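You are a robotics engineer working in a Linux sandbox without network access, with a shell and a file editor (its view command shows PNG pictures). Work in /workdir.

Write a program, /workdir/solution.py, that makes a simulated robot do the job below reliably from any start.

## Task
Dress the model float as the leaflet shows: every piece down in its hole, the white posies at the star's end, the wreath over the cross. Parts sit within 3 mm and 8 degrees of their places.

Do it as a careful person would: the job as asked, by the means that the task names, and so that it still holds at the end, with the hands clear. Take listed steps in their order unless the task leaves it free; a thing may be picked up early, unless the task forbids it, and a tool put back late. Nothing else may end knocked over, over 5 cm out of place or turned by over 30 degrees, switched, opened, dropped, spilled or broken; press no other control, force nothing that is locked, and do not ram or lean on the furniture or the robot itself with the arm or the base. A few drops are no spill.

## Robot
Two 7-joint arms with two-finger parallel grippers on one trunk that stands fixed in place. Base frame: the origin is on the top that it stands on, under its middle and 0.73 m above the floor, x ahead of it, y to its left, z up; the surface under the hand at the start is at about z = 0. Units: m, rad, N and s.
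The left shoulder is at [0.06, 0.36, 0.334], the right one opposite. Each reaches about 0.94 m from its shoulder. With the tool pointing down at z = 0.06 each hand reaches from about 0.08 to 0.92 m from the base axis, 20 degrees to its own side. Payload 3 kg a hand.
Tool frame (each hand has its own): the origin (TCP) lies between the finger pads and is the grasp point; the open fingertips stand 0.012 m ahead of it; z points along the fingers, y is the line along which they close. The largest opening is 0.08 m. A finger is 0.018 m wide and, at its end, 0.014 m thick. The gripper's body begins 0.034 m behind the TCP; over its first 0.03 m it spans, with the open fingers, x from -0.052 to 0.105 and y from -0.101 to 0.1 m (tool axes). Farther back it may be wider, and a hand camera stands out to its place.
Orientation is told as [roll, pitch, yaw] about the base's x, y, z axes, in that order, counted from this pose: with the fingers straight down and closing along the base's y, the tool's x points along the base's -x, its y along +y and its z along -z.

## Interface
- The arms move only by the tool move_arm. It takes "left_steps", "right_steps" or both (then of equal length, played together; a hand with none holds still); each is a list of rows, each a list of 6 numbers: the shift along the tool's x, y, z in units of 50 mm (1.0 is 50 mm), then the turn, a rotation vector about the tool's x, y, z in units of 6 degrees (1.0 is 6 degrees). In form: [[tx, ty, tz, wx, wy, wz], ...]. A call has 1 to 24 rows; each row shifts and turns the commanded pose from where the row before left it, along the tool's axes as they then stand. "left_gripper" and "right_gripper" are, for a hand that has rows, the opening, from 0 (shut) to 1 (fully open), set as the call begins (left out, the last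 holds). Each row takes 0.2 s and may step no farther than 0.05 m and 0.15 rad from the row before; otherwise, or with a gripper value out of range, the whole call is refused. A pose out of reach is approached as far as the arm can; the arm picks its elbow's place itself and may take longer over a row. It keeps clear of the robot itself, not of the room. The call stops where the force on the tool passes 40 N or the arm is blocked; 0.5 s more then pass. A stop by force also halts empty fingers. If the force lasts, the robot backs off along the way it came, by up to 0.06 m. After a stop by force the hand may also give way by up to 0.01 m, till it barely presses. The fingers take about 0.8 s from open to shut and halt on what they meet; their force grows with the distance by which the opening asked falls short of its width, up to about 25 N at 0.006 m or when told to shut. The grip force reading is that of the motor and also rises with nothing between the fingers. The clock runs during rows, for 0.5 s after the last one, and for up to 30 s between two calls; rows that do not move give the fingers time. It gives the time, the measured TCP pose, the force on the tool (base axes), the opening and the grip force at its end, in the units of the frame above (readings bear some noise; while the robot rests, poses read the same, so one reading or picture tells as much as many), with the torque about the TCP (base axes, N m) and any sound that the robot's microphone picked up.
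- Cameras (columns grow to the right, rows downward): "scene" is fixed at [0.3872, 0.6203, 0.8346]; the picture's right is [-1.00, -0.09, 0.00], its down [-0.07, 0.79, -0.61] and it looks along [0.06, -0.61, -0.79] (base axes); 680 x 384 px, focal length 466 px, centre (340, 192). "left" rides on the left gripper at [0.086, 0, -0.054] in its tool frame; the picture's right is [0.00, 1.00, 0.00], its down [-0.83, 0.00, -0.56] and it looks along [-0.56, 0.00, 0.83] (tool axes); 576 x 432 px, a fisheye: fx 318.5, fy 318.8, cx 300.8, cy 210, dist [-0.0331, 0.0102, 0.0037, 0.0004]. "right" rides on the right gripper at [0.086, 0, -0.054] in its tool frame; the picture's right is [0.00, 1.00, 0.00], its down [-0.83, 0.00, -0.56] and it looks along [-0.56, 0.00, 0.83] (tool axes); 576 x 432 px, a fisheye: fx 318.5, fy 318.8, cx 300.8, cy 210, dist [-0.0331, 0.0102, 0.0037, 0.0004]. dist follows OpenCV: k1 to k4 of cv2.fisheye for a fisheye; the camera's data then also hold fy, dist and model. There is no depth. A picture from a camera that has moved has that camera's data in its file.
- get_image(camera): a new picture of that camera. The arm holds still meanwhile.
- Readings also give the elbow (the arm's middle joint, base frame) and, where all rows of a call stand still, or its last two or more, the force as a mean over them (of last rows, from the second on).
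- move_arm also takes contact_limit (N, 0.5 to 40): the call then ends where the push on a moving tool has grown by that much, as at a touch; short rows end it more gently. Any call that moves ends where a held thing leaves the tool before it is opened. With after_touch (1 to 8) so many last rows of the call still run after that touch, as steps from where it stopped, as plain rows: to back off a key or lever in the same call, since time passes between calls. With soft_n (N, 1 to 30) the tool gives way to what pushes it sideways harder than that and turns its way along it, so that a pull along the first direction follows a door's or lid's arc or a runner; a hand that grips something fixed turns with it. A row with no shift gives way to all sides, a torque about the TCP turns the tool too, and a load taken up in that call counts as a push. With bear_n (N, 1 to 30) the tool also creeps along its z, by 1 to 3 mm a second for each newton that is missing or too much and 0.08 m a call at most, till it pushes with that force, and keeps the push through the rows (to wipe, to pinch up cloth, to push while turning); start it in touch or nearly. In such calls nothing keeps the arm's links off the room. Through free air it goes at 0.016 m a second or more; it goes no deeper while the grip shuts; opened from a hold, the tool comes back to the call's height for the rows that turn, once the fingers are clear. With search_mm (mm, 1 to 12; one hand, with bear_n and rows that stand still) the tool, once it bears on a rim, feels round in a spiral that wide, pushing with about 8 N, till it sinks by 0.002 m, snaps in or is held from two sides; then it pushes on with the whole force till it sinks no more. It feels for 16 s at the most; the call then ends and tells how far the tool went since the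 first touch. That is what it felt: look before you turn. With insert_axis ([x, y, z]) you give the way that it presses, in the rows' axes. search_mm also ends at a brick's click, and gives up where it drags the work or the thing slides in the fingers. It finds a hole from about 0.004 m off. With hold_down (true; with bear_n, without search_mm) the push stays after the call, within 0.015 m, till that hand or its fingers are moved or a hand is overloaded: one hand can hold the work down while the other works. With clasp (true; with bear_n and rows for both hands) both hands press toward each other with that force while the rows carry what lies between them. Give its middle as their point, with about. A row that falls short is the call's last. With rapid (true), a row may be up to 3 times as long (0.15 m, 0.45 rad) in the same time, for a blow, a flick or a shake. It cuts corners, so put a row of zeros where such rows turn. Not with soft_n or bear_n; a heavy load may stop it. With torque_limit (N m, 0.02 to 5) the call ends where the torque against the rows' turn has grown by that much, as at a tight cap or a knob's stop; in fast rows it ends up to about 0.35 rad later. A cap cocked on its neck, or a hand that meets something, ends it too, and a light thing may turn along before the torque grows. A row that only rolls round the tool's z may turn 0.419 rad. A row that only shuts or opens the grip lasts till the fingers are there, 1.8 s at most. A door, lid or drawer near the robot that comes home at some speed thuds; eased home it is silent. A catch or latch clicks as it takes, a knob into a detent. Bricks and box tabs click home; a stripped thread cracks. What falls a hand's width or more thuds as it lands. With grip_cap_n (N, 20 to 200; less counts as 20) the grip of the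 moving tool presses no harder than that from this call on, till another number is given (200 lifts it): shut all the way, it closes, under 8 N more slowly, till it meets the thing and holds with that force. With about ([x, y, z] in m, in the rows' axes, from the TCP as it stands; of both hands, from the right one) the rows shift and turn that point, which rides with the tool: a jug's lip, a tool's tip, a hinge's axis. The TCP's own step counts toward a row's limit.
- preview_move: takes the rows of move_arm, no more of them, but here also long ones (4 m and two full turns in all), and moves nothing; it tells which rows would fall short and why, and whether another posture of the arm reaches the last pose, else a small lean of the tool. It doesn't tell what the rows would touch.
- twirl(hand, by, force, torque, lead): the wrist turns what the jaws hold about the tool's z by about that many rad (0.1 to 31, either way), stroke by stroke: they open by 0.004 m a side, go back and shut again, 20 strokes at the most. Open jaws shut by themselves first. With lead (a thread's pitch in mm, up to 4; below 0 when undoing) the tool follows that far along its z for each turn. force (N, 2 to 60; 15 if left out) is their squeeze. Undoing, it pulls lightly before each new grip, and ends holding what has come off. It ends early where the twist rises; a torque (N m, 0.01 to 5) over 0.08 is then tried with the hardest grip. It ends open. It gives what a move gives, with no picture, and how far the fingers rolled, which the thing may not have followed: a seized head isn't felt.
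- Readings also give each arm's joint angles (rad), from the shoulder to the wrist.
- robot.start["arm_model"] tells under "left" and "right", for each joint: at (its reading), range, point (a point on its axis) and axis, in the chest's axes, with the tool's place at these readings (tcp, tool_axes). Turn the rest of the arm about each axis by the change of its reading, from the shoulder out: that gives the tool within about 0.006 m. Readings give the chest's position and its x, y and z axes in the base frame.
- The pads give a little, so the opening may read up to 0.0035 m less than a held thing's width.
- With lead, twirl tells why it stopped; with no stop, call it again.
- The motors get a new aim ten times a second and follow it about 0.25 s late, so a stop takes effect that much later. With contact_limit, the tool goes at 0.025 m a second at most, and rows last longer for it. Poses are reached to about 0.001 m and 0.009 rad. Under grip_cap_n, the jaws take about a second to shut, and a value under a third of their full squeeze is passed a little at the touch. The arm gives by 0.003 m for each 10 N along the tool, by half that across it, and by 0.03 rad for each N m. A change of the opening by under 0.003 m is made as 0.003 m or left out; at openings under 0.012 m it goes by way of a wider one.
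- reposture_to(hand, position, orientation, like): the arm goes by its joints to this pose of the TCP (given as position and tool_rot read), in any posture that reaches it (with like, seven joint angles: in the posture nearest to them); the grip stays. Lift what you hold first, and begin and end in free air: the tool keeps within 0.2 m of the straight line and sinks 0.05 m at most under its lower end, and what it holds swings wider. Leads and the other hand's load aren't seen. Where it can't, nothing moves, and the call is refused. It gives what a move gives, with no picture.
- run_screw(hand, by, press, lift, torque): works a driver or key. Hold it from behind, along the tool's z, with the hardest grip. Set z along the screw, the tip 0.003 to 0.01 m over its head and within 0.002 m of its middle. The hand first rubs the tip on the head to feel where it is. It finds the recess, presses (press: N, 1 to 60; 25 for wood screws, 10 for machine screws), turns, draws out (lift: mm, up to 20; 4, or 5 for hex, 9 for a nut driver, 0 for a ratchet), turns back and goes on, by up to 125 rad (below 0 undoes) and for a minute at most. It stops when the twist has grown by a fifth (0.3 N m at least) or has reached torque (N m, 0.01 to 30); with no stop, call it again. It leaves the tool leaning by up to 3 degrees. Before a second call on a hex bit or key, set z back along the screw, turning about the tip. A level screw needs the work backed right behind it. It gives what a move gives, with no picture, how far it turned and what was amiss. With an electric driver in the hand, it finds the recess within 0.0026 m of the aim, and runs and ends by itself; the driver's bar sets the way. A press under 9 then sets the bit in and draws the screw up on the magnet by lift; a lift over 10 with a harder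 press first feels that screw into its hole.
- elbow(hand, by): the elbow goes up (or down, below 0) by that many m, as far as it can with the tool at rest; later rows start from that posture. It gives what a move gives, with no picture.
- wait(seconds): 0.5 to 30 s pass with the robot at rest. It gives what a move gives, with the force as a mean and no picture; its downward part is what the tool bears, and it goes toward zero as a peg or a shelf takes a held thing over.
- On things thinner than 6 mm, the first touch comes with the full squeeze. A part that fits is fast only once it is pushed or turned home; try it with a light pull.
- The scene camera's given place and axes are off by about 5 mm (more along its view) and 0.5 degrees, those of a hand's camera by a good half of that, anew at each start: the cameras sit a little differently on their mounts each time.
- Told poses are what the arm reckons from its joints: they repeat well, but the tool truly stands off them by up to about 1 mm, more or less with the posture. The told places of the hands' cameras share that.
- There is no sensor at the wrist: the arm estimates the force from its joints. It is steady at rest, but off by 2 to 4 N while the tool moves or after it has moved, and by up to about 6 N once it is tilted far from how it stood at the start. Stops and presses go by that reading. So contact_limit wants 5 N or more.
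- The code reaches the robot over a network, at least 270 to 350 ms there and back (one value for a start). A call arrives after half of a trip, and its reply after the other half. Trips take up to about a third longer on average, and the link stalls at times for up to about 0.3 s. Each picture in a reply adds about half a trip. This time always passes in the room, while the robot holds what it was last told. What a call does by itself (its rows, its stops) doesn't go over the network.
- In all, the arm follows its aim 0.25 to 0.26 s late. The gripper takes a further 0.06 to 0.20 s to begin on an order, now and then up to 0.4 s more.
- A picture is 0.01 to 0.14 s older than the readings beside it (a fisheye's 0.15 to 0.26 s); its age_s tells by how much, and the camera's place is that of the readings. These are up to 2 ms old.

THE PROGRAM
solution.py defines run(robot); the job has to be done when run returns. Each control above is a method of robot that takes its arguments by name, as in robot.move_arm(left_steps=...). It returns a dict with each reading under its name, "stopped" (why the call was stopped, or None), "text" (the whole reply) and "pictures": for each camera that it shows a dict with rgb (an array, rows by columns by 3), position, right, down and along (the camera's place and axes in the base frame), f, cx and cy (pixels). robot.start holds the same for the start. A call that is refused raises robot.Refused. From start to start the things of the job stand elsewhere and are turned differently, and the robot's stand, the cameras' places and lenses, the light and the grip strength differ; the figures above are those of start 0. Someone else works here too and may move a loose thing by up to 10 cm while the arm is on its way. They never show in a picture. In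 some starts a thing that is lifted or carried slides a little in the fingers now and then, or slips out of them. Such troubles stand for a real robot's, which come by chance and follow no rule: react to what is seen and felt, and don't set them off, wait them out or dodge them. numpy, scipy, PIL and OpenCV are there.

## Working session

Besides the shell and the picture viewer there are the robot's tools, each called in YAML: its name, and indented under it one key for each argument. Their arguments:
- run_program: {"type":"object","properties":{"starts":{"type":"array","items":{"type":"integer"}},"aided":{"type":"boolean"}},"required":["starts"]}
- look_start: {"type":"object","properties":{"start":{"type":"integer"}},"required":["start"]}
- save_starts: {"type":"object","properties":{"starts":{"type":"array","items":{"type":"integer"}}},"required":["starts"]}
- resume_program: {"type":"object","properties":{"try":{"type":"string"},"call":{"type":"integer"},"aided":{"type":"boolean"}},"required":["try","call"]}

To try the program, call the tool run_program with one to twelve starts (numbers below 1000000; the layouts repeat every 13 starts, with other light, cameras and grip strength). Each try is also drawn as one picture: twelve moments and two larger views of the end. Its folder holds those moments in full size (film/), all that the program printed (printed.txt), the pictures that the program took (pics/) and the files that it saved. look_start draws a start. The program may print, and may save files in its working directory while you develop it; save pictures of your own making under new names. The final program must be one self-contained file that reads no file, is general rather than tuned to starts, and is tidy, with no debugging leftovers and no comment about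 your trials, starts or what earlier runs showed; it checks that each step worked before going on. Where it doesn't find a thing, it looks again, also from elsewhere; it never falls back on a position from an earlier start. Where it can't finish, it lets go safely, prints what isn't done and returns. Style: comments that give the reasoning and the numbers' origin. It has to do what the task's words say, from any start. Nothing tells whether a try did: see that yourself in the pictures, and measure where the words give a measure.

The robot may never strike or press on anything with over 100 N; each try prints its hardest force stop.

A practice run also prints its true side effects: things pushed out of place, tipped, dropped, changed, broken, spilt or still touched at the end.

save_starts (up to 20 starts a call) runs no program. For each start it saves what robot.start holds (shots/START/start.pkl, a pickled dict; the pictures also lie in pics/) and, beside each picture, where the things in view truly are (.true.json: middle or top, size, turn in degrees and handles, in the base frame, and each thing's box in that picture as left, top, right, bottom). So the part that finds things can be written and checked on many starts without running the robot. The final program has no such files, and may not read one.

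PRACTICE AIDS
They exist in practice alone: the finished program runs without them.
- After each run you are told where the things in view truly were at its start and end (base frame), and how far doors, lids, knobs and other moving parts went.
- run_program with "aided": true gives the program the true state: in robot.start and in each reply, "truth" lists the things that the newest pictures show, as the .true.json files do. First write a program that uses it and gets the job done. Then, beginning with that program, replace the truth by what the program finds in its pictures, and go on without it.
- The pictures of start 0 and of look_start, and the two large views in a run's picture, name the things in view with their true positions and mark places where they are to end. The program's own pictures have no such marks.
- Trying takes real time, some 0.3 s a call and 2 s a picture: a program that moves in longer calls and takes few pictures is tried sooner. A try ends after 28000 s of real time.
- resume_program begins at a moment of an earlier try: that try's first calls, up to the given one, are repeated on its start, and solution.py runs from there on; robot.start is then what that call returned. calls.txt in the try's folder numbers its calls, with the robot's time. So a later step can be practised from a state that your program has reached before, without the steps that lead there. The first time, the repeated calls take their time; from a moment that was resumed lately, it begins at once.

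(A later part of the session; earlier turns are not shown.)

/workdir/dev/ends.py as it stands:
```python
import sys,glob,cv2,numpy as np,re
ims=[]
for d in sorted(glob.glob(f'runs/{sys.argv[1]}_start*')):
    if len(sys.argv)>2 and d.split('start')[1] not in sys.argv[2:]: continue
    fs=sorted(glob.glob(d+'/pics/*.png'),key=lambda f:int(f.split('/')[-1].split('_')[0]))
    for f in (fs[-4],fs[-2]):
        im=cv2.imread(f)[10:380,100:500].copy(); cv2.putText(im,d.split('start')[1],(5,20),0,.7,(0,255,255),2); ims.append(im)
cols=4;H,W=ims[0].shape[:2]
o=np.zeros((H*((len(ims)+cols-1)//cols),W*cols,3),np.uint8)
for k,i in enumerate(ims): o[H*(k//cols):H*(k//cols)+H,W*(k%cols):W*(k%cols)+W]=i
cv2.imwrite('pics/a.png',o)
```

run_program:
  starts: [50708,52008,53309,54612,55902,57206,58505,59810,61103,62400,63701,65011]

```text
start 50708: the program ran to its end; ended at 1933 s after 1140 calls; force stops 0; side effects: none; picture: runs/041_start50708/film.png
truly, at the start (base frame, m): model float middle [0.422, -0.003, 0.054], turned -50.0 degrees; white posy middle [0.75, -0.22, 0.013], turned 54.0 degrees; pink posy middle [0.654, -0.295, 0.019], turned 52.0 degrees; brass knocker middle [0.556, -0.053, 0.009], turned 40.0 degrees; gilt candlestick middle [0.73, -0.236, 0.026], turned 95.0 degrees; gilt candlestick middle [0.684, -0.257, 0.026], turned 163.0 degrees; little taper middle [0.581, -0.116, 0.037], turned 135.0 degrees; little lantern middle [0.621, -0.252, 0.054], turned 135.0 degrees; little lantern middle [0.577, -0.208, 0.054], turned 135.0 degrees; little taper middle [0.533, -0.164, 0.037], turned 135.0 degrees; wooden cross middle [0.529, -0.256, 0.076], turned 135.0 degrees; yellow wreath middle [0.356, 0.205, 0.027], turned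 135.0 degrees; pink posy middle [0.313, 0.249, 0.044], turned 135.0 degrees; white posy middle [0.269, 0.293, 0.044], turned 135.0 degrees; little taper middle [0.308, 0.157, 0.037], turned 135.0 degrees; gilt candlestick middle [0.264, 0.201, 0.034], turned 135.0 degrees
truly, at the end (base frame, m): model float middle [0.422, -0.003, 0.054], turned -50.0 degrees; white posy middle [0.438, -0.097, 0.104], turned -67.0 degrees; pink posy middle [0.51, -0.038, 0.104], turned -44.0 degrees; brass knocker middle [0.324, -0.084, 0.089], turned 130.0 degrees; gilt candlestick middle [0.344, -0.024, 0.122], turned 138.0 degrees; gilt candlestick middle [0.388, -0.075, 0.122], turned -169.0 degrees; little taper middle [0.344, -0.024, 0.166], turned 153.0 degrees; little lantern middle [0.272, -0.02, 0.114], turned 178.0 degrees; little lantern middle [0.572, 0.014, 0.114], turned 47.0 degrees; little taper middle [0.388, -0.075, 0.166], turned 153.0 degrees; wooden cross middle [0.422, -0.004, 0.185], turned 130.0 degrees; yellow wreath middle [0.423, -0.003, 0.228], turned 98.0 degrees; pink posy middle [0.404, 0.09, 0.104], turned 122.0 degrees; white posy middle [0.333, 0.031, 0.104], turned 132.0 degrees; little taper middle [0.499, 0.016, 0.166], turned 101.0 degrees; gilt candlestick middle [0.456, 0.069, 0.122], turned 106.0 degrees
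Setback: the right hand didn't get to its aim: stopped (right hand): the held thing left the tool; the commanded pose is now the measured one.
Setback: the knocker isn't where it was.
Setback: the knocker isn't where the right hand should hold it.
Setback: the lantern isn't where it was.
Setback: the taper doesn't go into its place.
Setback: the cross has slipped out of the fingers.
The float is dressed.

start 52008: the program ran to its end; ended at 1464 s after 894 calls; force stops 0; side effects: none; picture: runs/041_start52008/film.png
truly, at the start (base frame, m): model float middle [0.422, -0.003, 0.054], turned -50.0 degrees; white posy middle [0.75, -0.22, 0.013], turned 54.0 degrees; pink posy middle [0.654, -0.295, 0.019], turned 52.0 degrees; brass knocker middle [0.556, -0.053, 0.009], turned 40.0 degrees; gilt candlestick middle [0.73, -0.236, 0.026], turned 95.0 degrees; gilt candlestick middle [0.684, -0.257, 0.026], turned 163.0 degrees; little taper middle [0.581, -0.116, 0.037], turned 135.0 degrees; little lantern middle [0.621, -0.252, 0.054], turned 135.0 degrees; little lantern middle [0.577, -0.208, 0.054], turned 135.0 degrees; little taper middle [0.533, -0.164, 0.037], turned 135.0 degrees; wooden cross middle [0.529, -0.256, 0.076], turned 135.0 degrees; yellow wreath middle [0.356, 0.205, 0.027], turned 135.0 degrees; pink posy middle [0.313, 0.249, 0.044], turned 135.0 degrees; white posy middle [0.269, 0.293, 0.044], turned 135.0 degrees; little taper middle [0.308, 0.157, 0.037], turned 135.0 degrees; gilt candlestick middle [0.264, 0.201, 0.034], turned 135.0 degrees
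truly, at the end (base frame, m): model float middle [0.422, -0.003, 0.054], turned -50.0 degrees; white posy middle [0.439, -0.096, 0.104], turned -67.0 degrees; pink posy middle [0.51, -0.038, 0.104], turned -93.0 degrees; brass knocker middle [0.324, -0.084, 0.089], turned -51.0 degrees; gilt candlestick middle [0.345, -0.023, 0.122], turned 137.0 degrees; gilt candlestick middle [0.388, -0.075, 0.122], turned -172.0 degrees; little taper middle [0.388, -0.076, 0.166], turned 149.0 degrees; little lantern middle [0.272, -0.02, 0.114], turned 178.0 degrees; little lantern middle [0.377, -0.149, 0.114], turned 150.0 degrees; little taper middle [0.345, -0.023, 0.166], turned 152.0 degrees; wooden cross middle [0.421, -0.004, 0.185], turned 129.0 degrees; yellow wreath middle [0.422, -0.003, 0.228], turned 110.0 degrees; pink posy middle [0.404, 0.09, 0.104], turned 132.0 degrees; white posy middle [0.333, 0.031, 0.104], turned 124.0 degrees; little taper middle [0.5, 0.017, 0.166], turned 107.0 degrees; gilt candlestick middle [0.456, 0.069, 0.122], turned 110.0 degrees
Setback: the mound didn't stay in its place.
Setback: the cross doesn't go into its place.
The float is dressed.

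start 53309: the program ran to its end; ended at 1463 s after 894 calls; force stops 0; side effects: none; picture: runs/041_start53309/film.png
truly, at the start (base frame, m): model float middle [0.417, -0.004, 0.054], turned -28.0 degrees; white posy middle [0.717, -0.156, 0.044], turned 135.0 degrees; pink posy middle [0.673, -0.112, 0.044], turned 135.0 degrees; brass knocker middle [0.629, -0.068, 0.029], turned 135.0 degrees; gilt candlestick middle [0.654, -0.305, 0.026], turned -41.0 degrees; gilt candlestick middle [0.73, -0.252, 0.011], turned 48.0 degrees; little taper middle [0.581, -0.116, 0.037], turned 135.0 degrees; little lantern middle [0.621, -0.252, 0.054], turned 135.0 degrees; little lantern middle [0.577, -0.208, 0.054], turned 135.0 degrees; little taper middle [0.533, -0.164, 0.037], turned 135.0 degrees; wooden cross middle [0.529, -0.256, 0.076], turned 135.0 degrees; yellow wreath middle [0.356, 0.205, 0.027], turned 135.0 degrees; pink posy middle [0.313, 0.249, 0.044], turned 135.0 degrees; white posy middle [0.269, 0.293, 0.044], turned 135.0 degrees; little taper middle [0.308, 0.157, 0.037], turned 135.0 degrees; gilt candlestick middle [0.264, 0.201, 0.034], turned 135.0 degrees
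truly, at the end (base frame, m): model float middle [0.417, -0.004, 0.054], turned -28.0 degrees; white posy middle [0.323, -0.006, 0.104], turned 168.0 degrees; pink posy middle [0.366, 0.075, 0.104], turned 171.0 degrees; brass knocker middle [0.358, -0.116, 0.089], turned 152.0 degrees; gilt candlestick middle [0.353, -0.052, 0.122], turned 3.0 degrees; gilt candlestick middle [0.421, 0.075, 0.122], turned -159.0 degrees; little taper middle [0.353, -0.052, 0.166], turned 151.0 degrees; little lantern middle [0.43, -0.156, 0.114], turned 150.0 degrees; little lantern middle [0.285, -0.078, 0.114], turned 165.0 degrees; little taper middle [0.481, 0.042, 0.166], turned 147.0 degrees; wooden cross middle [0.417, -0.005, 0.185], turned 152.0 degrees; yellow wreath middle [0.417, -0.004, 0.228], turned 104.0 degrees; pink posy middle [0.512, -0.003, 0.104], turned 105.0 degrees; white posy middle [0.468, -0.084, 0.104], turned 81.0 degrees; little taper middle [0.42, 0.075, 0.166], turned 125.0 degrees; gilt candlestick middle [0.414, -0.083, 0.122], turned 99.0 degrees
Setback: the lantern isn't where it was.
The float is dressed.

start 54612: the program ran to its end; ended at 2062 s after 1159 calls; force stops 0; side effects: none; picture: runs/041_start54612/film.png
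truly, at the start (base frame, m): model float middle [0.455, 0.01, 0.054], turned -41.0 degrees; white posy middle [0.66, -0.297, 0.013], turned 84.0 degrees; pink posy middle [0.651, -0.383, 0.013], turned 110.0 degrees; brass knocker middle [0.743, -0.083, 0.009], turned 6.0 degrees; gilt candlestick middle [0.669, -0.211, 0.034], turned 133.0 degrees; gilt candlestick middle [0.732, -0.248, 0.026], turned 132.0 degrees; little taper middle [0.585, -0.12, 0.037], turned 133.0 degrees; little lantern middle [0.619, -0.257, 0.054], turned 133.0 degrees; little lantern middle [0.577, -0.212, 0.054], turned 133.0 degrees; little taper middle [0.535, -0.166, 0.037], turned 133.0 degrees; wooden cross middle [0.527, -0.258, 0.076], turned 133.0 degrees; yellow wreath middle [0.356, 0.205, 0.027], turned 135.0 degrees; pink posy middle [0.313, 0.249, 0.044], turned 135.0 degrees; white posy middle [0.351, 0.313, 0.013], turned -79.0 degrees; little taper middle [0.308, 0.157, 0.037], turned 135.0 degrees; gilt candlestick middle [0.057, 0.185, 0.011], turned -149.0 degrees
truly, at the end (base frame, m): model float middle [0.455, 0.01, 0.054], turned -41.0 degrees; white posy middle [0.488, -0.08, 0.104], turned -139.0 degrees; pink posy middle [0.547, -0.01, 0.104], turned -36.0 degrees; brass knocker middle [0.372, -0.087, 0.089], turned -41.0 degrees; gilt candlestick middle [0.434, -0.068, 0.122], turned 156.0 degrees; gilt candlestick middle [0.383, -0.022, 0.122], turned 163.0 degrees; little taper middle [0.383, -0.022, 0.166], turned 148.0 degrees; little lantern middle [0.31, -0.032, 0.114], turned 172.0 degrees; little lantern middle [0.435, -0.14, 0.114], turned 141.0 degrees; little taper middle [0.528, 0.041, 0.166], turned 142.0 degrees; wooden cross middle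 [0.456, 0.009, 0.185], turned 139.0 degrees; yellow wreath middle [0.456, 0.01, 0.228], turned 108.0 degrees; pink posy middle [0.424, 0.099, 0.104], turned 125.0 degrees; white posy middle [0.362, 0.029, 0.104], turned 153.0 degrees; little taper middle [0.476, 0.086, 0.166], turned 109.0 degrees; gilt candlestick middle [0.528, 0.041, 0.122], turned 129.0 degrees
Setback: the right hand didn't get to its aim: stopped in row 3 (right hand): the held thing left the tool; the commanded pose is now the measured one.
Setback: the candlestick isn't where the right hand should hold it.
Setback: the right hand can't get there from its posture.
Setback: the left camera can't be brought over that spot.
Setback: the right hand can't get there from its posture.
Setback: the right hand can't get there from its posture.
Setback: the right hand can't get there from its posture.
The float is dressed.

start 55902: the program ran to its end; ended at 1335 s after 809 calls; force stops 0; side effects: none; picture: runs/041_start55902/film.png
truly, at the start (base frame, m): model float middle [0.399, -0.036, 0.054], turned 150.0 degrees; white posy middle [0.684, -0.294, 0.013], turned 168.0 degrees; pink posy middle [0.657, -0.346, 0.013], turned -99.0 degrees; brass knocker middle [0.69, -0.004, 0.009], turned -42.0 degrees; gilt candlestick middle [0.736, -0.223, 0.026], turned -63.0 degrees; gilt candlestick middle [0.765, -0.188, 0.026], turned -125.0 degrees; little taper middle [0.581, -0.116, 0.037], turned 135.0 degrees; little lantern middle [0.621, -0.252, 0.054], turned 135.0 degrees; little lantern middle [0.577, -0.208, 0.054], turned 135.0 degrees; little taper middle [0.533, -0.164, 0.037], turned 135.0 degrees; wooden cross middle [0.529, -0.256, 0.076], turned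 135.0 degrees; yellow wreath middle [0.346, 0.19, 0.027], turned 133.0 degrees; pink posy middle [0.304, 0.235, 0.044], turned 133.0 degrees; white posy middle [0.261, 0.28, 0.044], turned 133.0 degrees; little taper middle [0.296, 0.143, 0.037], turned 133.0 degrees; gilt candlestick middle [0.254, 0.189, 0.034], turned 133.0 degrees
truly, at the end (base frame, m): model float middle [0.399, -0.036, 0.054], turned 150.0 degrees; white posy middle [0.351, 0.046, 0.104], turned -37.0 degrees; pink posy middle [0.304, -0.034, 0.104], turned -137.0 degrees; brass knocker middle [0.463, 0.074, 0.089], turned 150.0 degrees; gilt candlestick middle [0.465, 0.01, 0.122], turned -35.0 degrees; gilt candlestick middle [0.405, 0.044, 0.122], turned -86.0 degrees; little taper middle [0.465, 0.009, 0.166], turned 147.0 degrees; little lantern middle [0.535, 0.032, 0.114], turned 166.0 degrees; little lantern middle [0.392, 0.116, 0.114], turned 169.0 degrees; little taper middle [0.406, 0.044, 0.166], turned 155.0 degrees; wooden cross middle [0.398, -0.035, 0.185], turned 150.0 degrees; yellow wreath middle [0.398, -0.035, 0.228], turned 108.0 degrees; pink posy middle [0.448, -0.118, 0.104], turned 89.0 degrees; white posy middle [0.495, -0.037, 0.104], turned 92.0 degrees; little taper middle [0.334, -0.081, 0.166], turned 116.0 degrees; gilt candlestick middle [0.392, -0.115, 0.122], turned 84.0 degrees
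The float is dressed.

start 57206: the program ran to its end; ended at 1286 s after 831 calls; force stops 0; side effects: none; picture: runs/041_start57206/film.png
truly, at the start (base frame, m): model float middle [0.429, 0.018, 0.054], turned 138.0 degrees; white posy middle [0.717, -0.156, 0.044], turned 135.0 degrees; pink posy middle [0.704, -0.24, 0.013], turned -17.0 degrees; brass knocker middle [0.575, -0.025, 0.009], turned 28.0 degrees; gilt candlestick middle [0.647, -0.329, 0.026], turned 178.0 degrees; gilt candlestick middle [0.625, -0.16, 0.034], turned 135.0 degrees; little taper middle [0.581, -0.116, 0.037], turned 135.0 degrees; little lantern middle [0.621, -0.252, 0.054], turned 135.0 degrees; little lantern middle [0.577, -0.208, 0.054], turned 135.0 degrees; little taper middle [0.533, -0.164, 0.037], turned 135.0 degrees; wooden cross middle [0.529, -0.256, 0.076], turned 135.0 degrees; yellow wreath middle [0.353, 0.212, 0.027], turned 137.0 degrees; pink posy middle [0.364, 0.316, 0.013], turned -36.0 degrees; white posy middle [0.3, 0.072, 0.027], turned 147.0 degrees; little taper middle [0.307, 0.162, 0.037], turned 137.0 degrees; gilt candlestick middle [0.261, 0.204, 0.034], turned 137.0 degrees
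truly, at the end (base frame, m): model float middle [0.429, 0.016, 0.054], turned 139.0 degrees; white posy middle [0.522, -0.005, 0.104], turned 151.0 degrees; pink posy middle [0.336, 0.036, 0.104], turned 2.0 degrees; brass knocker middle [0.513, 0.112, 0.089], turned -41.0 degrees; gilt candlestick middle [0.502, 0.048, 0.122], turned -156.0 degrees; gilt candlestick middle [0.451, 0.093, 0.122], turned 164.0 degrees; little taper middle [0.503, 0.047, 0.166], turned 165.0 degrees; little lantern middle [0.576, 0.057, 0.114], turned 167.0 degrees; little lantern middle [0.451, 0.167, 0.114], turned 159.0 degrees; little taper middle [0.408, -0.06, 0.166], turned 136.0 degrees; wooden cross middle [0.429, 0.015, 0.185], turned 138.0 degrees; yellow wreath middle [0.429, 0.015, 0.228], turned 132.0 degrees; pink posy middle [0.462, -0.073, 0.104], turned 73.0 degrees; white posy middle [0.397, 0.106, 0.104], turned 113.0 degrees; little taper middle [0.356, -0.016, 0.166], turned 103.0 degrees; gilt candlestick middle [0.408, -0.06, 0.122], turned 103.0 degrees
The float is dressed.

start 58505: the program ran to its end; ended at 1370 s after 860 calls; force stops 0; side effects: none; picture: runs/041_start58505/film.png
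truly, at the start (base frame, m): model float middle [0.384, -0.036, 0.054], turned 130.0 degrees; white posy middle [0.658, -0.312, 0.013], turned 96.0 degrees; pink posy middle [0.787, -0.203, 0.013], turned -69.0 degrees; brass knocker middle [0.548, -0.065, 0.009], turned -148.0 degrees; gilt candlestick middle [0.669, -0.204, 0.034], turned 135.0 degrees; gilt candlestick middle [0.579, -0.38, 0.026], turned -125.0 degrees; little taper middle [0.581, -0.116, 0.037], turned 135.0 degrees; little lantern middle [0.621, -0.252, 0.054], turned 135.0 degrees; little lantern middle [0.577, -0.208, 0.054], turned 135.0 degrees; little taper middle [0.533, -0.164, 0.037], turned 135.0 degrees; wooden cross middle [0.529, -0.256, 0.076], turned 135.0 degrees; yellow wreath middle [0.354, 0.201, 0.027], turned 136.0 degrees; pink posy middle [0.309, 0.244, 0.044], turned 136.0 degrees; white posy middle [0.265, 0.287, 0.044], turned 136.0 degrees; little taper middle [0.307, 0.152, 0.037], turned 136.0 degrees; gilt candlestick middle [0.262, 0.195, 0.034], turned 136.0 degrees
truly, at the end (base frame, m): model float middle [0.384, -0.036, 0.054], turned 130.0 degrees; white posy middle [0.366, 0.056, 0.104], turned -6.0 degrees; pink posy middle [0.295, -0.003, 0.104], turned 114.0 degrees; brass knocker middle [0.481, 0.046, 0.089], turned -49.0 degrees; gilt candlestick middle [0.461, -0.016, 0.122], turned 151.0 degrees; gilt candlestick middle [0.306, -0.057, 0.122], turned 113.0 degrees; little taper middle [0.461, -0.016, 0.166], turned 138.0 degrees; little lantern middle [0.534, -0.017, 0.114], turned 155.0 degrees; little lantern middle [0.427, 0.109, 0.114], turned 172.0 degrees; little taper middle [0.418, 0.037, 0.166], turned 157.0 degrees; wooden cross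 middle [0.384, -0.037, 0.185], turned 131.0 degrees; yellow wreath middle [0.385, -0.037, 0.228], turned 111.0 degrees; pink posy middle [0.403, -0.13, 0.104], turned 115.0 degrees; white posy middle [0.473, -0.07, 0.104], turned 86.0 degrees; little taper middle [0.306, -0.057, 0.166], turned 123.0 degrees; gilt candlestick middle [0.417, 0.037, 0.122], turned 114.0 degrees
Setback: the right hand didn't get to its aim: stopped in row 4 (right hand): the held thing left the tool; the commanded pose is now the measured one.
The float is dressed.

start 59810: the program ran to its end; ended at 1545 s after 950 calls; force stops 0; side effects: none; picture: runs/041_start59810/film.png
truly, at the start (base frame, m): model float middle [0.433, 0.01, 0.054], turned 143.0 degrees; white posy middle [0.793, -0.169, 0.013], turned 142.0 degrees; pink posy middle [0.677, -0.269, 0.013], turned 130.0 degrees; brass knocker middle [0.754, -0.06, 0.009], turned -61.0 degrees; gilt candlestick middle [0.758, -0.201, 0.026], turned -106.0 degrees; gilt candlestick middle [0.558, -0.388, 0.026], turned 104.0 degrees; little taper middle [0.581, -0.116, 0.037], turned 135.0 degrees; little lantern middle [0.621, -0.252, 0.054], turned 135.0 degrees; little lantern middle [0.462, -0.164, 0.047], turned -122.0 degrees; little taper middle [0.533, -0.164, 0.037], turned 135.0 degrees; wooden cross middle [0.529, -0.256, 0.076], turned 135.0 degrees; yellow wreath middle [0.356, 0.205, 0.027], turned 135.0 degrees; pink posy middle [0.313, 0.249, 0.044], turned 135.0 degrees; white posy middle [0.269, 0.293, 0.044], turned 135.0 degrees; little taper middle [0.308, 0.157, 0.037], turned 135.0 degrees; gilt candlestick middle [0.264, 0.201, 0.034], turned 135.0 degrees
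truly, at the end (base frame, m): model float middle [0.433, 0.01, 0.054], turned 143.0 degrees; white posy middle [0.393, 0.096, 0.104], turned 137.0 degrees; pink posy middle [0.339, 0.022, 0.104], turned -73.0 degrees; brass knocker middle [0.508, 0.112, 0.089], turned 143.0 degrees; gilt candlestick middle [0.449, 0.088, 0.122], turned -67.0 degrees; gilt candlestick middle [0.503, 0.047, 0.122], turned 147.0 degrees; little taper middle [0.503, 0.047, 0.166], turned 154.0 degrees; little lantern middle [0.575, 0.062, 0.114], turned 163.0 degrees; little lantern middle [0.423, -0.141, 0.114], turned -133.0 degrees; little taper middle [0.418, -0.068, 0.166], turned 136.0 degrees; wooden cross middle [0.433, 0.009, 0.185], turned 143.0 degrees; yellow wreath middle [0.433, 0.01, 0.228], turned 84.0 degrees; pink posy middle [0.472, -0.077, 0.104], turned 95.0 degrees; white posy middle [0.527, -0.003, 0.104], turned 81.0 degrees; little taper middle [0.363, -0.027, 0.166], turned 95.0 degrees; gilt candlestick middle [0.418, -0.068, 0.122], turned 95.0 degrees
Setback: the hands met.
Setback: the fingers didn't close on the wreath as they should.
The float is dressed.

start 61103: the program ran to its end; ended at 1296 s after 828 calls; force stops 0; side effects: none; picture: runs/041_start61103/film.png
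truly, at the start (base frame, m): model float middle [0.451, 0.031, 0.054], turned -60.0 degrees; white posy middle [0.64, -0.332, 0.013], turned 169.0 degrees; pink posy middle [0.744, -0.237, 0.013], turned 153.0 degrees; brass knocker middle [0.752, -0.068, 0.009], turned -51.0 degrees; gilt candlestick middle [0.703, -0.275, 0.026], turned -49.0 degrees; gilt candlestick middle [0.625, -0.16, 0.034], turned 135.0 degrees; little taper middle [0.581, -0.116, 0.037], turned 135.0 degrees; little lantern middle [0.621, -0.252, 0.054], turned 135.0 degrees; little lantern middle [0.577, -0.208, 0.054], turned 135.0 degrees; little taper middle [0.533, -0.164, 0.037], turned 135.0 degrees; wooden cross middle [0.529, -0.256, 0.076], turned 135.0 degrees; yellow wreath middle [0.356, 0.205, 0.027], turned 135.0 degrees; pink posy middle [0.313, 0.249, 0.044], turned 135.0 degrees; white posy middle [0.269, 0.293, 0.044], turned 135.0 degrees; little taper middle [0.308, 0.157, 0.037], turned 135.0 degrees; gilt candlestick middle [0.264, 0.201, 0.034], turned 135.0 degrees
truly, at the end (base frame, m): model float middle [0.451, 0.031, 0.054], turned -60.0 degrees; white posy middle [0.453, -0.063, 0.104], turned -97.0 degrees; pink posy middle [0.532, -0.017, 0.104], turned -106.0 degrees; brass knocker middle [0.341, -0.032, 0.089], turned -60.0 degrees; gilt candlestick middle [0.372, 0.026, 0.122], turned -8.0 degrees; gilt candlestick middle [0.405, -0.034, 0.122], turned 159.0 degrees; little taper middle [0.372, 0.025, 0.166], turned 163.0 degrees; little lantern middle [0.299, 0.041, 0.114], turned -171.0 degrees; little lantern middle [0.382, -0.104, 0.114], turned 155.0 degrees; little taper middle [0.405, -0.034, 0.166], turned 156.0 degrees; wooden cross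 middle [0.45, 0.031, 0.185], turned 120.0 degrees; yellow wreath middle [0.45, 0.031, 0.228], turned 125.0 degrees; pink posy middle [0.45, 0.126, 0.104], turned 112.0 degrees; white posy middle [0.37, 0.08, 0.104], turned 110.0 degrees; little taper middle [0.53, 0.038, 0.166], turned 130.0 degrees; gilt candlestick middle [0.496, 0.097, 0.122], turned 104.0 degrees
Setback: the fingers didn't close on the lantern as they should.
The float is dressed.

start 62400: the program ran to its end; ended at 1058 s after 692 calls; force stops 0; side effects: none; picture: runs/041_start62400/film.png
truly, at the start (base frame, m): model float middle [0.446, -0.024, 0.054], turned 136.0 degrees; white posy middle [0.717, -0.156, 0.044], turned 135.0 degrees; pink posy middle [0.661, -0.347, 0.013], turned 97.0 degrees; brass knocker middle [0.629, -0.068, 0.029], turned 135.0 degrees; gilt candlestick middle [0.669, -0.204, 0.034], turned 135.0 degrees; gilt candlestick middle [0.777, -0.211, 0.026], turned 21.0 degrees; little taper middle [0.581, -0.116, 0.037], turned 135.0 degrees; little lantern middle [0.621, -0.252, 0.054], turned 135.0 degrees; little lantern middle [0.577, -0.208, 0.054], turned 135.0 degrees; little taper middle [0.533, -0.164, 0.037], turned 135.0 degrees; wooden cross middle [0.529, -0.256, 0.076], turned 135.0 degrees; yellow wreath middle [0.334, 0.187, 0.027], turned 132.0 degrees; pink posy middle [0.292, 0.233, 0.044], turned 132.0 degrees; white posy middle [0.25, 0.279, 0.044], turned 132.0 degrees; little taper middle [0.283, 0.142, 0.037], turned 132.0 degrees; gilt candlestick middle [0.242, 0.188, 0.034], turned 132.0 degrees
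truly, at the end (base frame, m): model float middle [0.446, -0.024, 0.054], turned 136.0 degrees; white posy middle [0.538, -0.049, 0.104], turned 156.0 degrees; pink posy middle [0.355, 0.001, 0.104], turned 0.0 degrees; brass knocker middle [0.535, 0.068, 0.089], turned 136.0 degrees; gilt candlestick middle [0.472, 0.051, 0.122], turned 167.0 degrees; gilt candlestick middle [0.521, 0.004, 0.122], turned 37.0 degrees; little taper middle [0.521, 0.004, 0.166], turned 138.0 degrees; little lantern middle [0.594, 0.009, 0.114], turned 170.0 degrees; little lantern middle [0.475, 0.125, 0.114], turned 169.0 degrees; little taper middle [0.472, 0.051, 0.166], turned 147.0 degrees; wooden cross middle [0.446, -0.025, 0.185], turned 136.0 degrees; yellow wreath middle [0.447, -0.024, 0.228], turned 100.0 degrees; pink posy middle [0.473, -0.115, 0.104], turned 93.0 degrees; white posy middle [0.419, 0.066, 0.104], turned 94.0 degrees; little taper middle [0.372, -0.052, 0.166], turned 100.0 degrees; gilt candlestick middle [0.42, -0.099, 0.122], turned 86.0 degrees
The float is dressed.

start 63701: the program ran to its end; ended at 1239 s after 819 calls; force stops 0; side effects: none; picture: runs/041_start63701/film.png
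truly, at the start (base frame, m): model float middle [0.406, -0.005, 0.054], turned 134.0 degrees; white posy middle [0.685, -0.256, 0.013], turned -24.0 degrees; pink posy middle [0.649, -0.331, 0.013], turned -177.0 degrees; brass knocker middle [0.629, -0.068, 0.029], turned 135.0 degrees; gilt candlestick middle [0.572, -0.386, 0.011], turned 26.0 degrees; gilt candlestick middle [0.738, -0.237, 0.026], turned -144.0 degrees; little taper middle [0.581, -0.116, 0.037], turned 135.0 degrees; little lantern middle [0.621, -0.252, 0.054], turned 135.0 degrees; little lantern middle [0.577, -0.208, 0.054], turned 135.0 degrees; little taper middle [0.533, -0.164, 0.037], turned 135.0 degrees; wooden cross middle [0.529, -0.256, 0.076], turned 135.0 degrees; yellow wreath middle [0.356, 0.205, 0.027], turned 135.0 degrees; pink posy middle [0.313, 0.249, 0.044], turned 135.0 degrees; white posy middle [0.269, 0.293, 0.044], turned 135.0 degrees; little taper middle [0.308, 0.157, 0.037], turned 135.0 degrees; gilt candlestick middle [0.12, 0.204, 0.026], turned 58.0 degrees
truly, at the end (base frame, m): model float middle [0.406, -0.006, 0.054], turned 135.0 degrees; white posy middle [0.38, 0.085, 0.104], turned -76.0 degrees; pink posy middle [0.316, 0.021, 0.104], turned 179.0 degrees; brass knocker middle [0.497, 0.084, 0.089], turned 135.0 degrees; gilt candlestick middle [0.332, -0.032, 0.122], turned -144.0 degrees; gilt candlestick middle [0.481, 0.021, 0.122], turned -122.0 degrees; little taper middle [0.481, 0.021, 0.166], turned 151.0 degrees; little lantern middle [0.556, 0.024, 0.114], turned 161.0 degrees; little lantern middle [0.438, 0.142, 0.114], turned 177.0 degrees; little taper middle [0.433, 0.068, 0.166], turned 165.0 degrees; wooden cross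 middle [0.406, -0.006, 0.185], turned 135.0 degrees; yellow wreath middle [0.406, -0.006, 0.228], turned 128.0 degrees; pink posy middle [0.432, -0.097, 0.104], turned 103.0 degrees; white posy middle [0.497, -0.032, 0.104], turned 85.0 degrees; little taper middle [0.332, -0.033, 0.166], turned 117.0 degrees; gilt candlestick middle [0.433, 0.068, 0.122], turned 24.0 degrees
The float is dressed.

start 65011: the program ran to its end; ended at 1280 s after 770 calls; force stops 0; side effects: none; picture: runs/041_start65011/film.png
truly, at the start (base frame, m): model float middle [0.413, -0.017, 0.054], turned 124.0 degrees; white posy middle [0.715, -0.149, 0.044], turned 136.0 degrees; pink posy middle [0.67, -0.106, 0.044], turned 136.0 degrees; brass knocker middle [0.709, -0.036, 0.009], turned 112.0 degrees; gilt candlestick middle [0.65, -0.311, 0.026], turned 138.0 degrees; gilt candlestick middle [0.609, -0.355, 0.026], turned -13.0 degrees; little taper middle [0.578, -0.113, 0.037], turned 136.0 degrees; little lantern middle [0.621, -0.247, 0.054], turned 136.0 degrees; little lantern middle [0.576, -0.205, 0.054], turned 136.0 degrees; little taper middle [0.531, -0.162, 0.037], turned 136.0 degrees; wooden cross middle [0.529, -0.254, 0.076], turned 136.0 degrees; yellow wreath middle [0.347, 0.176, 0.027], turned 134.0 degrees; pink posy middle [0.341, 0.324, 0.013], turned -11.0 degrees; white posy middle [0.26, 0.265, 0.044], turned 134.0 degrees; little taper middle [0.298, 0.129, 0.037], turned 134.0 degrees; gilt candlestick middle [0.255, 0.173, 0.034], turned 134.0 degrees
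truly, at the end (base frame, m): model float middle [0.413, -0.017, 0.054], turned 124.0 degrees; white posy middle [0.498, -0.06, 0.104], turned 157.0 degrees; pink posy middle [0.422, -0.112, 0.104], turned 153.0 degrees; brass knocker middle [0.518, 0.054, 0.089], turned -55.0 degrees; gilt candlestick middle [0.454, 0.053, 0.122], turned 170.0 degrees; gilt candlestick middle [0.492, -0.005, 0.122], turned 14.0 degrees; little taper middle [0.491, -0.005, 0.166], turned 164.0 degrees; little lantern middle [0.565, -0.014, 0.114], turned 152.0 degrees; little lantern middle [0.471, 0.123, 0.114], turned 170.0 degrees; little taper middle [0.336, -0.029, 0.166], turned 147.0 degrees; wooden cross middle [0.413, -0.018, 0.185], turned 125.0 degrees; yellow wreath middle [0.413, -0.018, 0.228], turned 117.0 degrees; pink posy middle [0.329, 0.025, 0.104], turned 109.0 degrees; white posy middle [0.404, 0.077, 0.104], turned 114.0 degrees; little taper middle [0.373, -0.085, 0.166], turned 115.0 degrees; gilt candlestick middle [0.373, -0.085, 0.122], turned 84.0 degrees
Setback: the candlestick isn't where the right hand should hold it.
The float is dressed.
```

```bash
cd /workdir && cmp solution.py bak/solution_run041.py && echo same && python -m py_compile solution.py && wc -l solution.py && python dev/ends.py 041 && ls -la pics/a.png && ls runs | grep '^041'
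```

```text
same
2608 solution.py
-rw-r--r-- 1 agent agent 5717895 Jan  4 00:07 pics/a.png
041_start50708
041_start52008
041_start53309
041_start54612
041_start55902
041_start57206
041_start58505
041_start59810
041_start61103
041_start62400
041_start63701
041_start65011
```

```bash
cd /workdir && for d in runs/041_*; do echo "== $d"; cat $d/printed.txt | tail -25; done; grep -nE "open\(|pickle|np\.load|imwrite|truth|\.save\(" solution.py | head
```

```text
== runs/041_start50708
Setback: the right hand didn't get to its aim: stopped (right hand): the held thing left the tool; the commanded pose is now the measured one.
Setback: the knocker isn't where it was.
Setback: the knocker isn't where the right hand should hold it.
Setback: the lantern isn't where it was.
Setback: the taper doesn't go into its place.
Setback: the cross has slipped out of the fingers.
The float is dressed.
== runs/041_start52008
Setback: the mound didn't stay in its place.
Setback: the cross doesn't go into its place.
The float is dressed.
== runs/041_start53309
Setback: the lantern isn't where it was.
The float is dressed.
== runs/041_start54612
Setback: the right hand didn't get to its aim: stopped in row 3 (right hand): the held thing left the tool; the commanded pose is now the measured one.
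Setback: the candlestick isn't where the right hand should hold it.
Setback: the right hand can't get there from its posture.
Setback: the left camera can't be brought over that spot.
Setback: the right hand can't get there from its posture.
Setback: the right hand can't get there from its posture.
Setback: the right hand can't get there from its posture.
The float is dressed.
== runs/041_start55902
The float is dressed.
== runs/041_start57206
The float is dressed.
== runs/041_start58505
Setback: the right hand didn't get to its aim: stopped in row 4 (right hand): the held thing left the tool; the commanded pose is now the measured one.
The float is dressed.
== runs/041_start59810
Setback: the hands met.
Setback: the fingers didn't close on the wreath as they should.
The float is dressed.
== runs/041_start61103
Setback: the fingers didn't close on the lantern as they should.
The float is dressed.
== runs/041_start62400
The float is dressed.
== runs/041_start63701
The float is dressed.
== runs/041_start65011
Setback: the candlestick isn't where the right hand should hold it.
The float is dressed.
```

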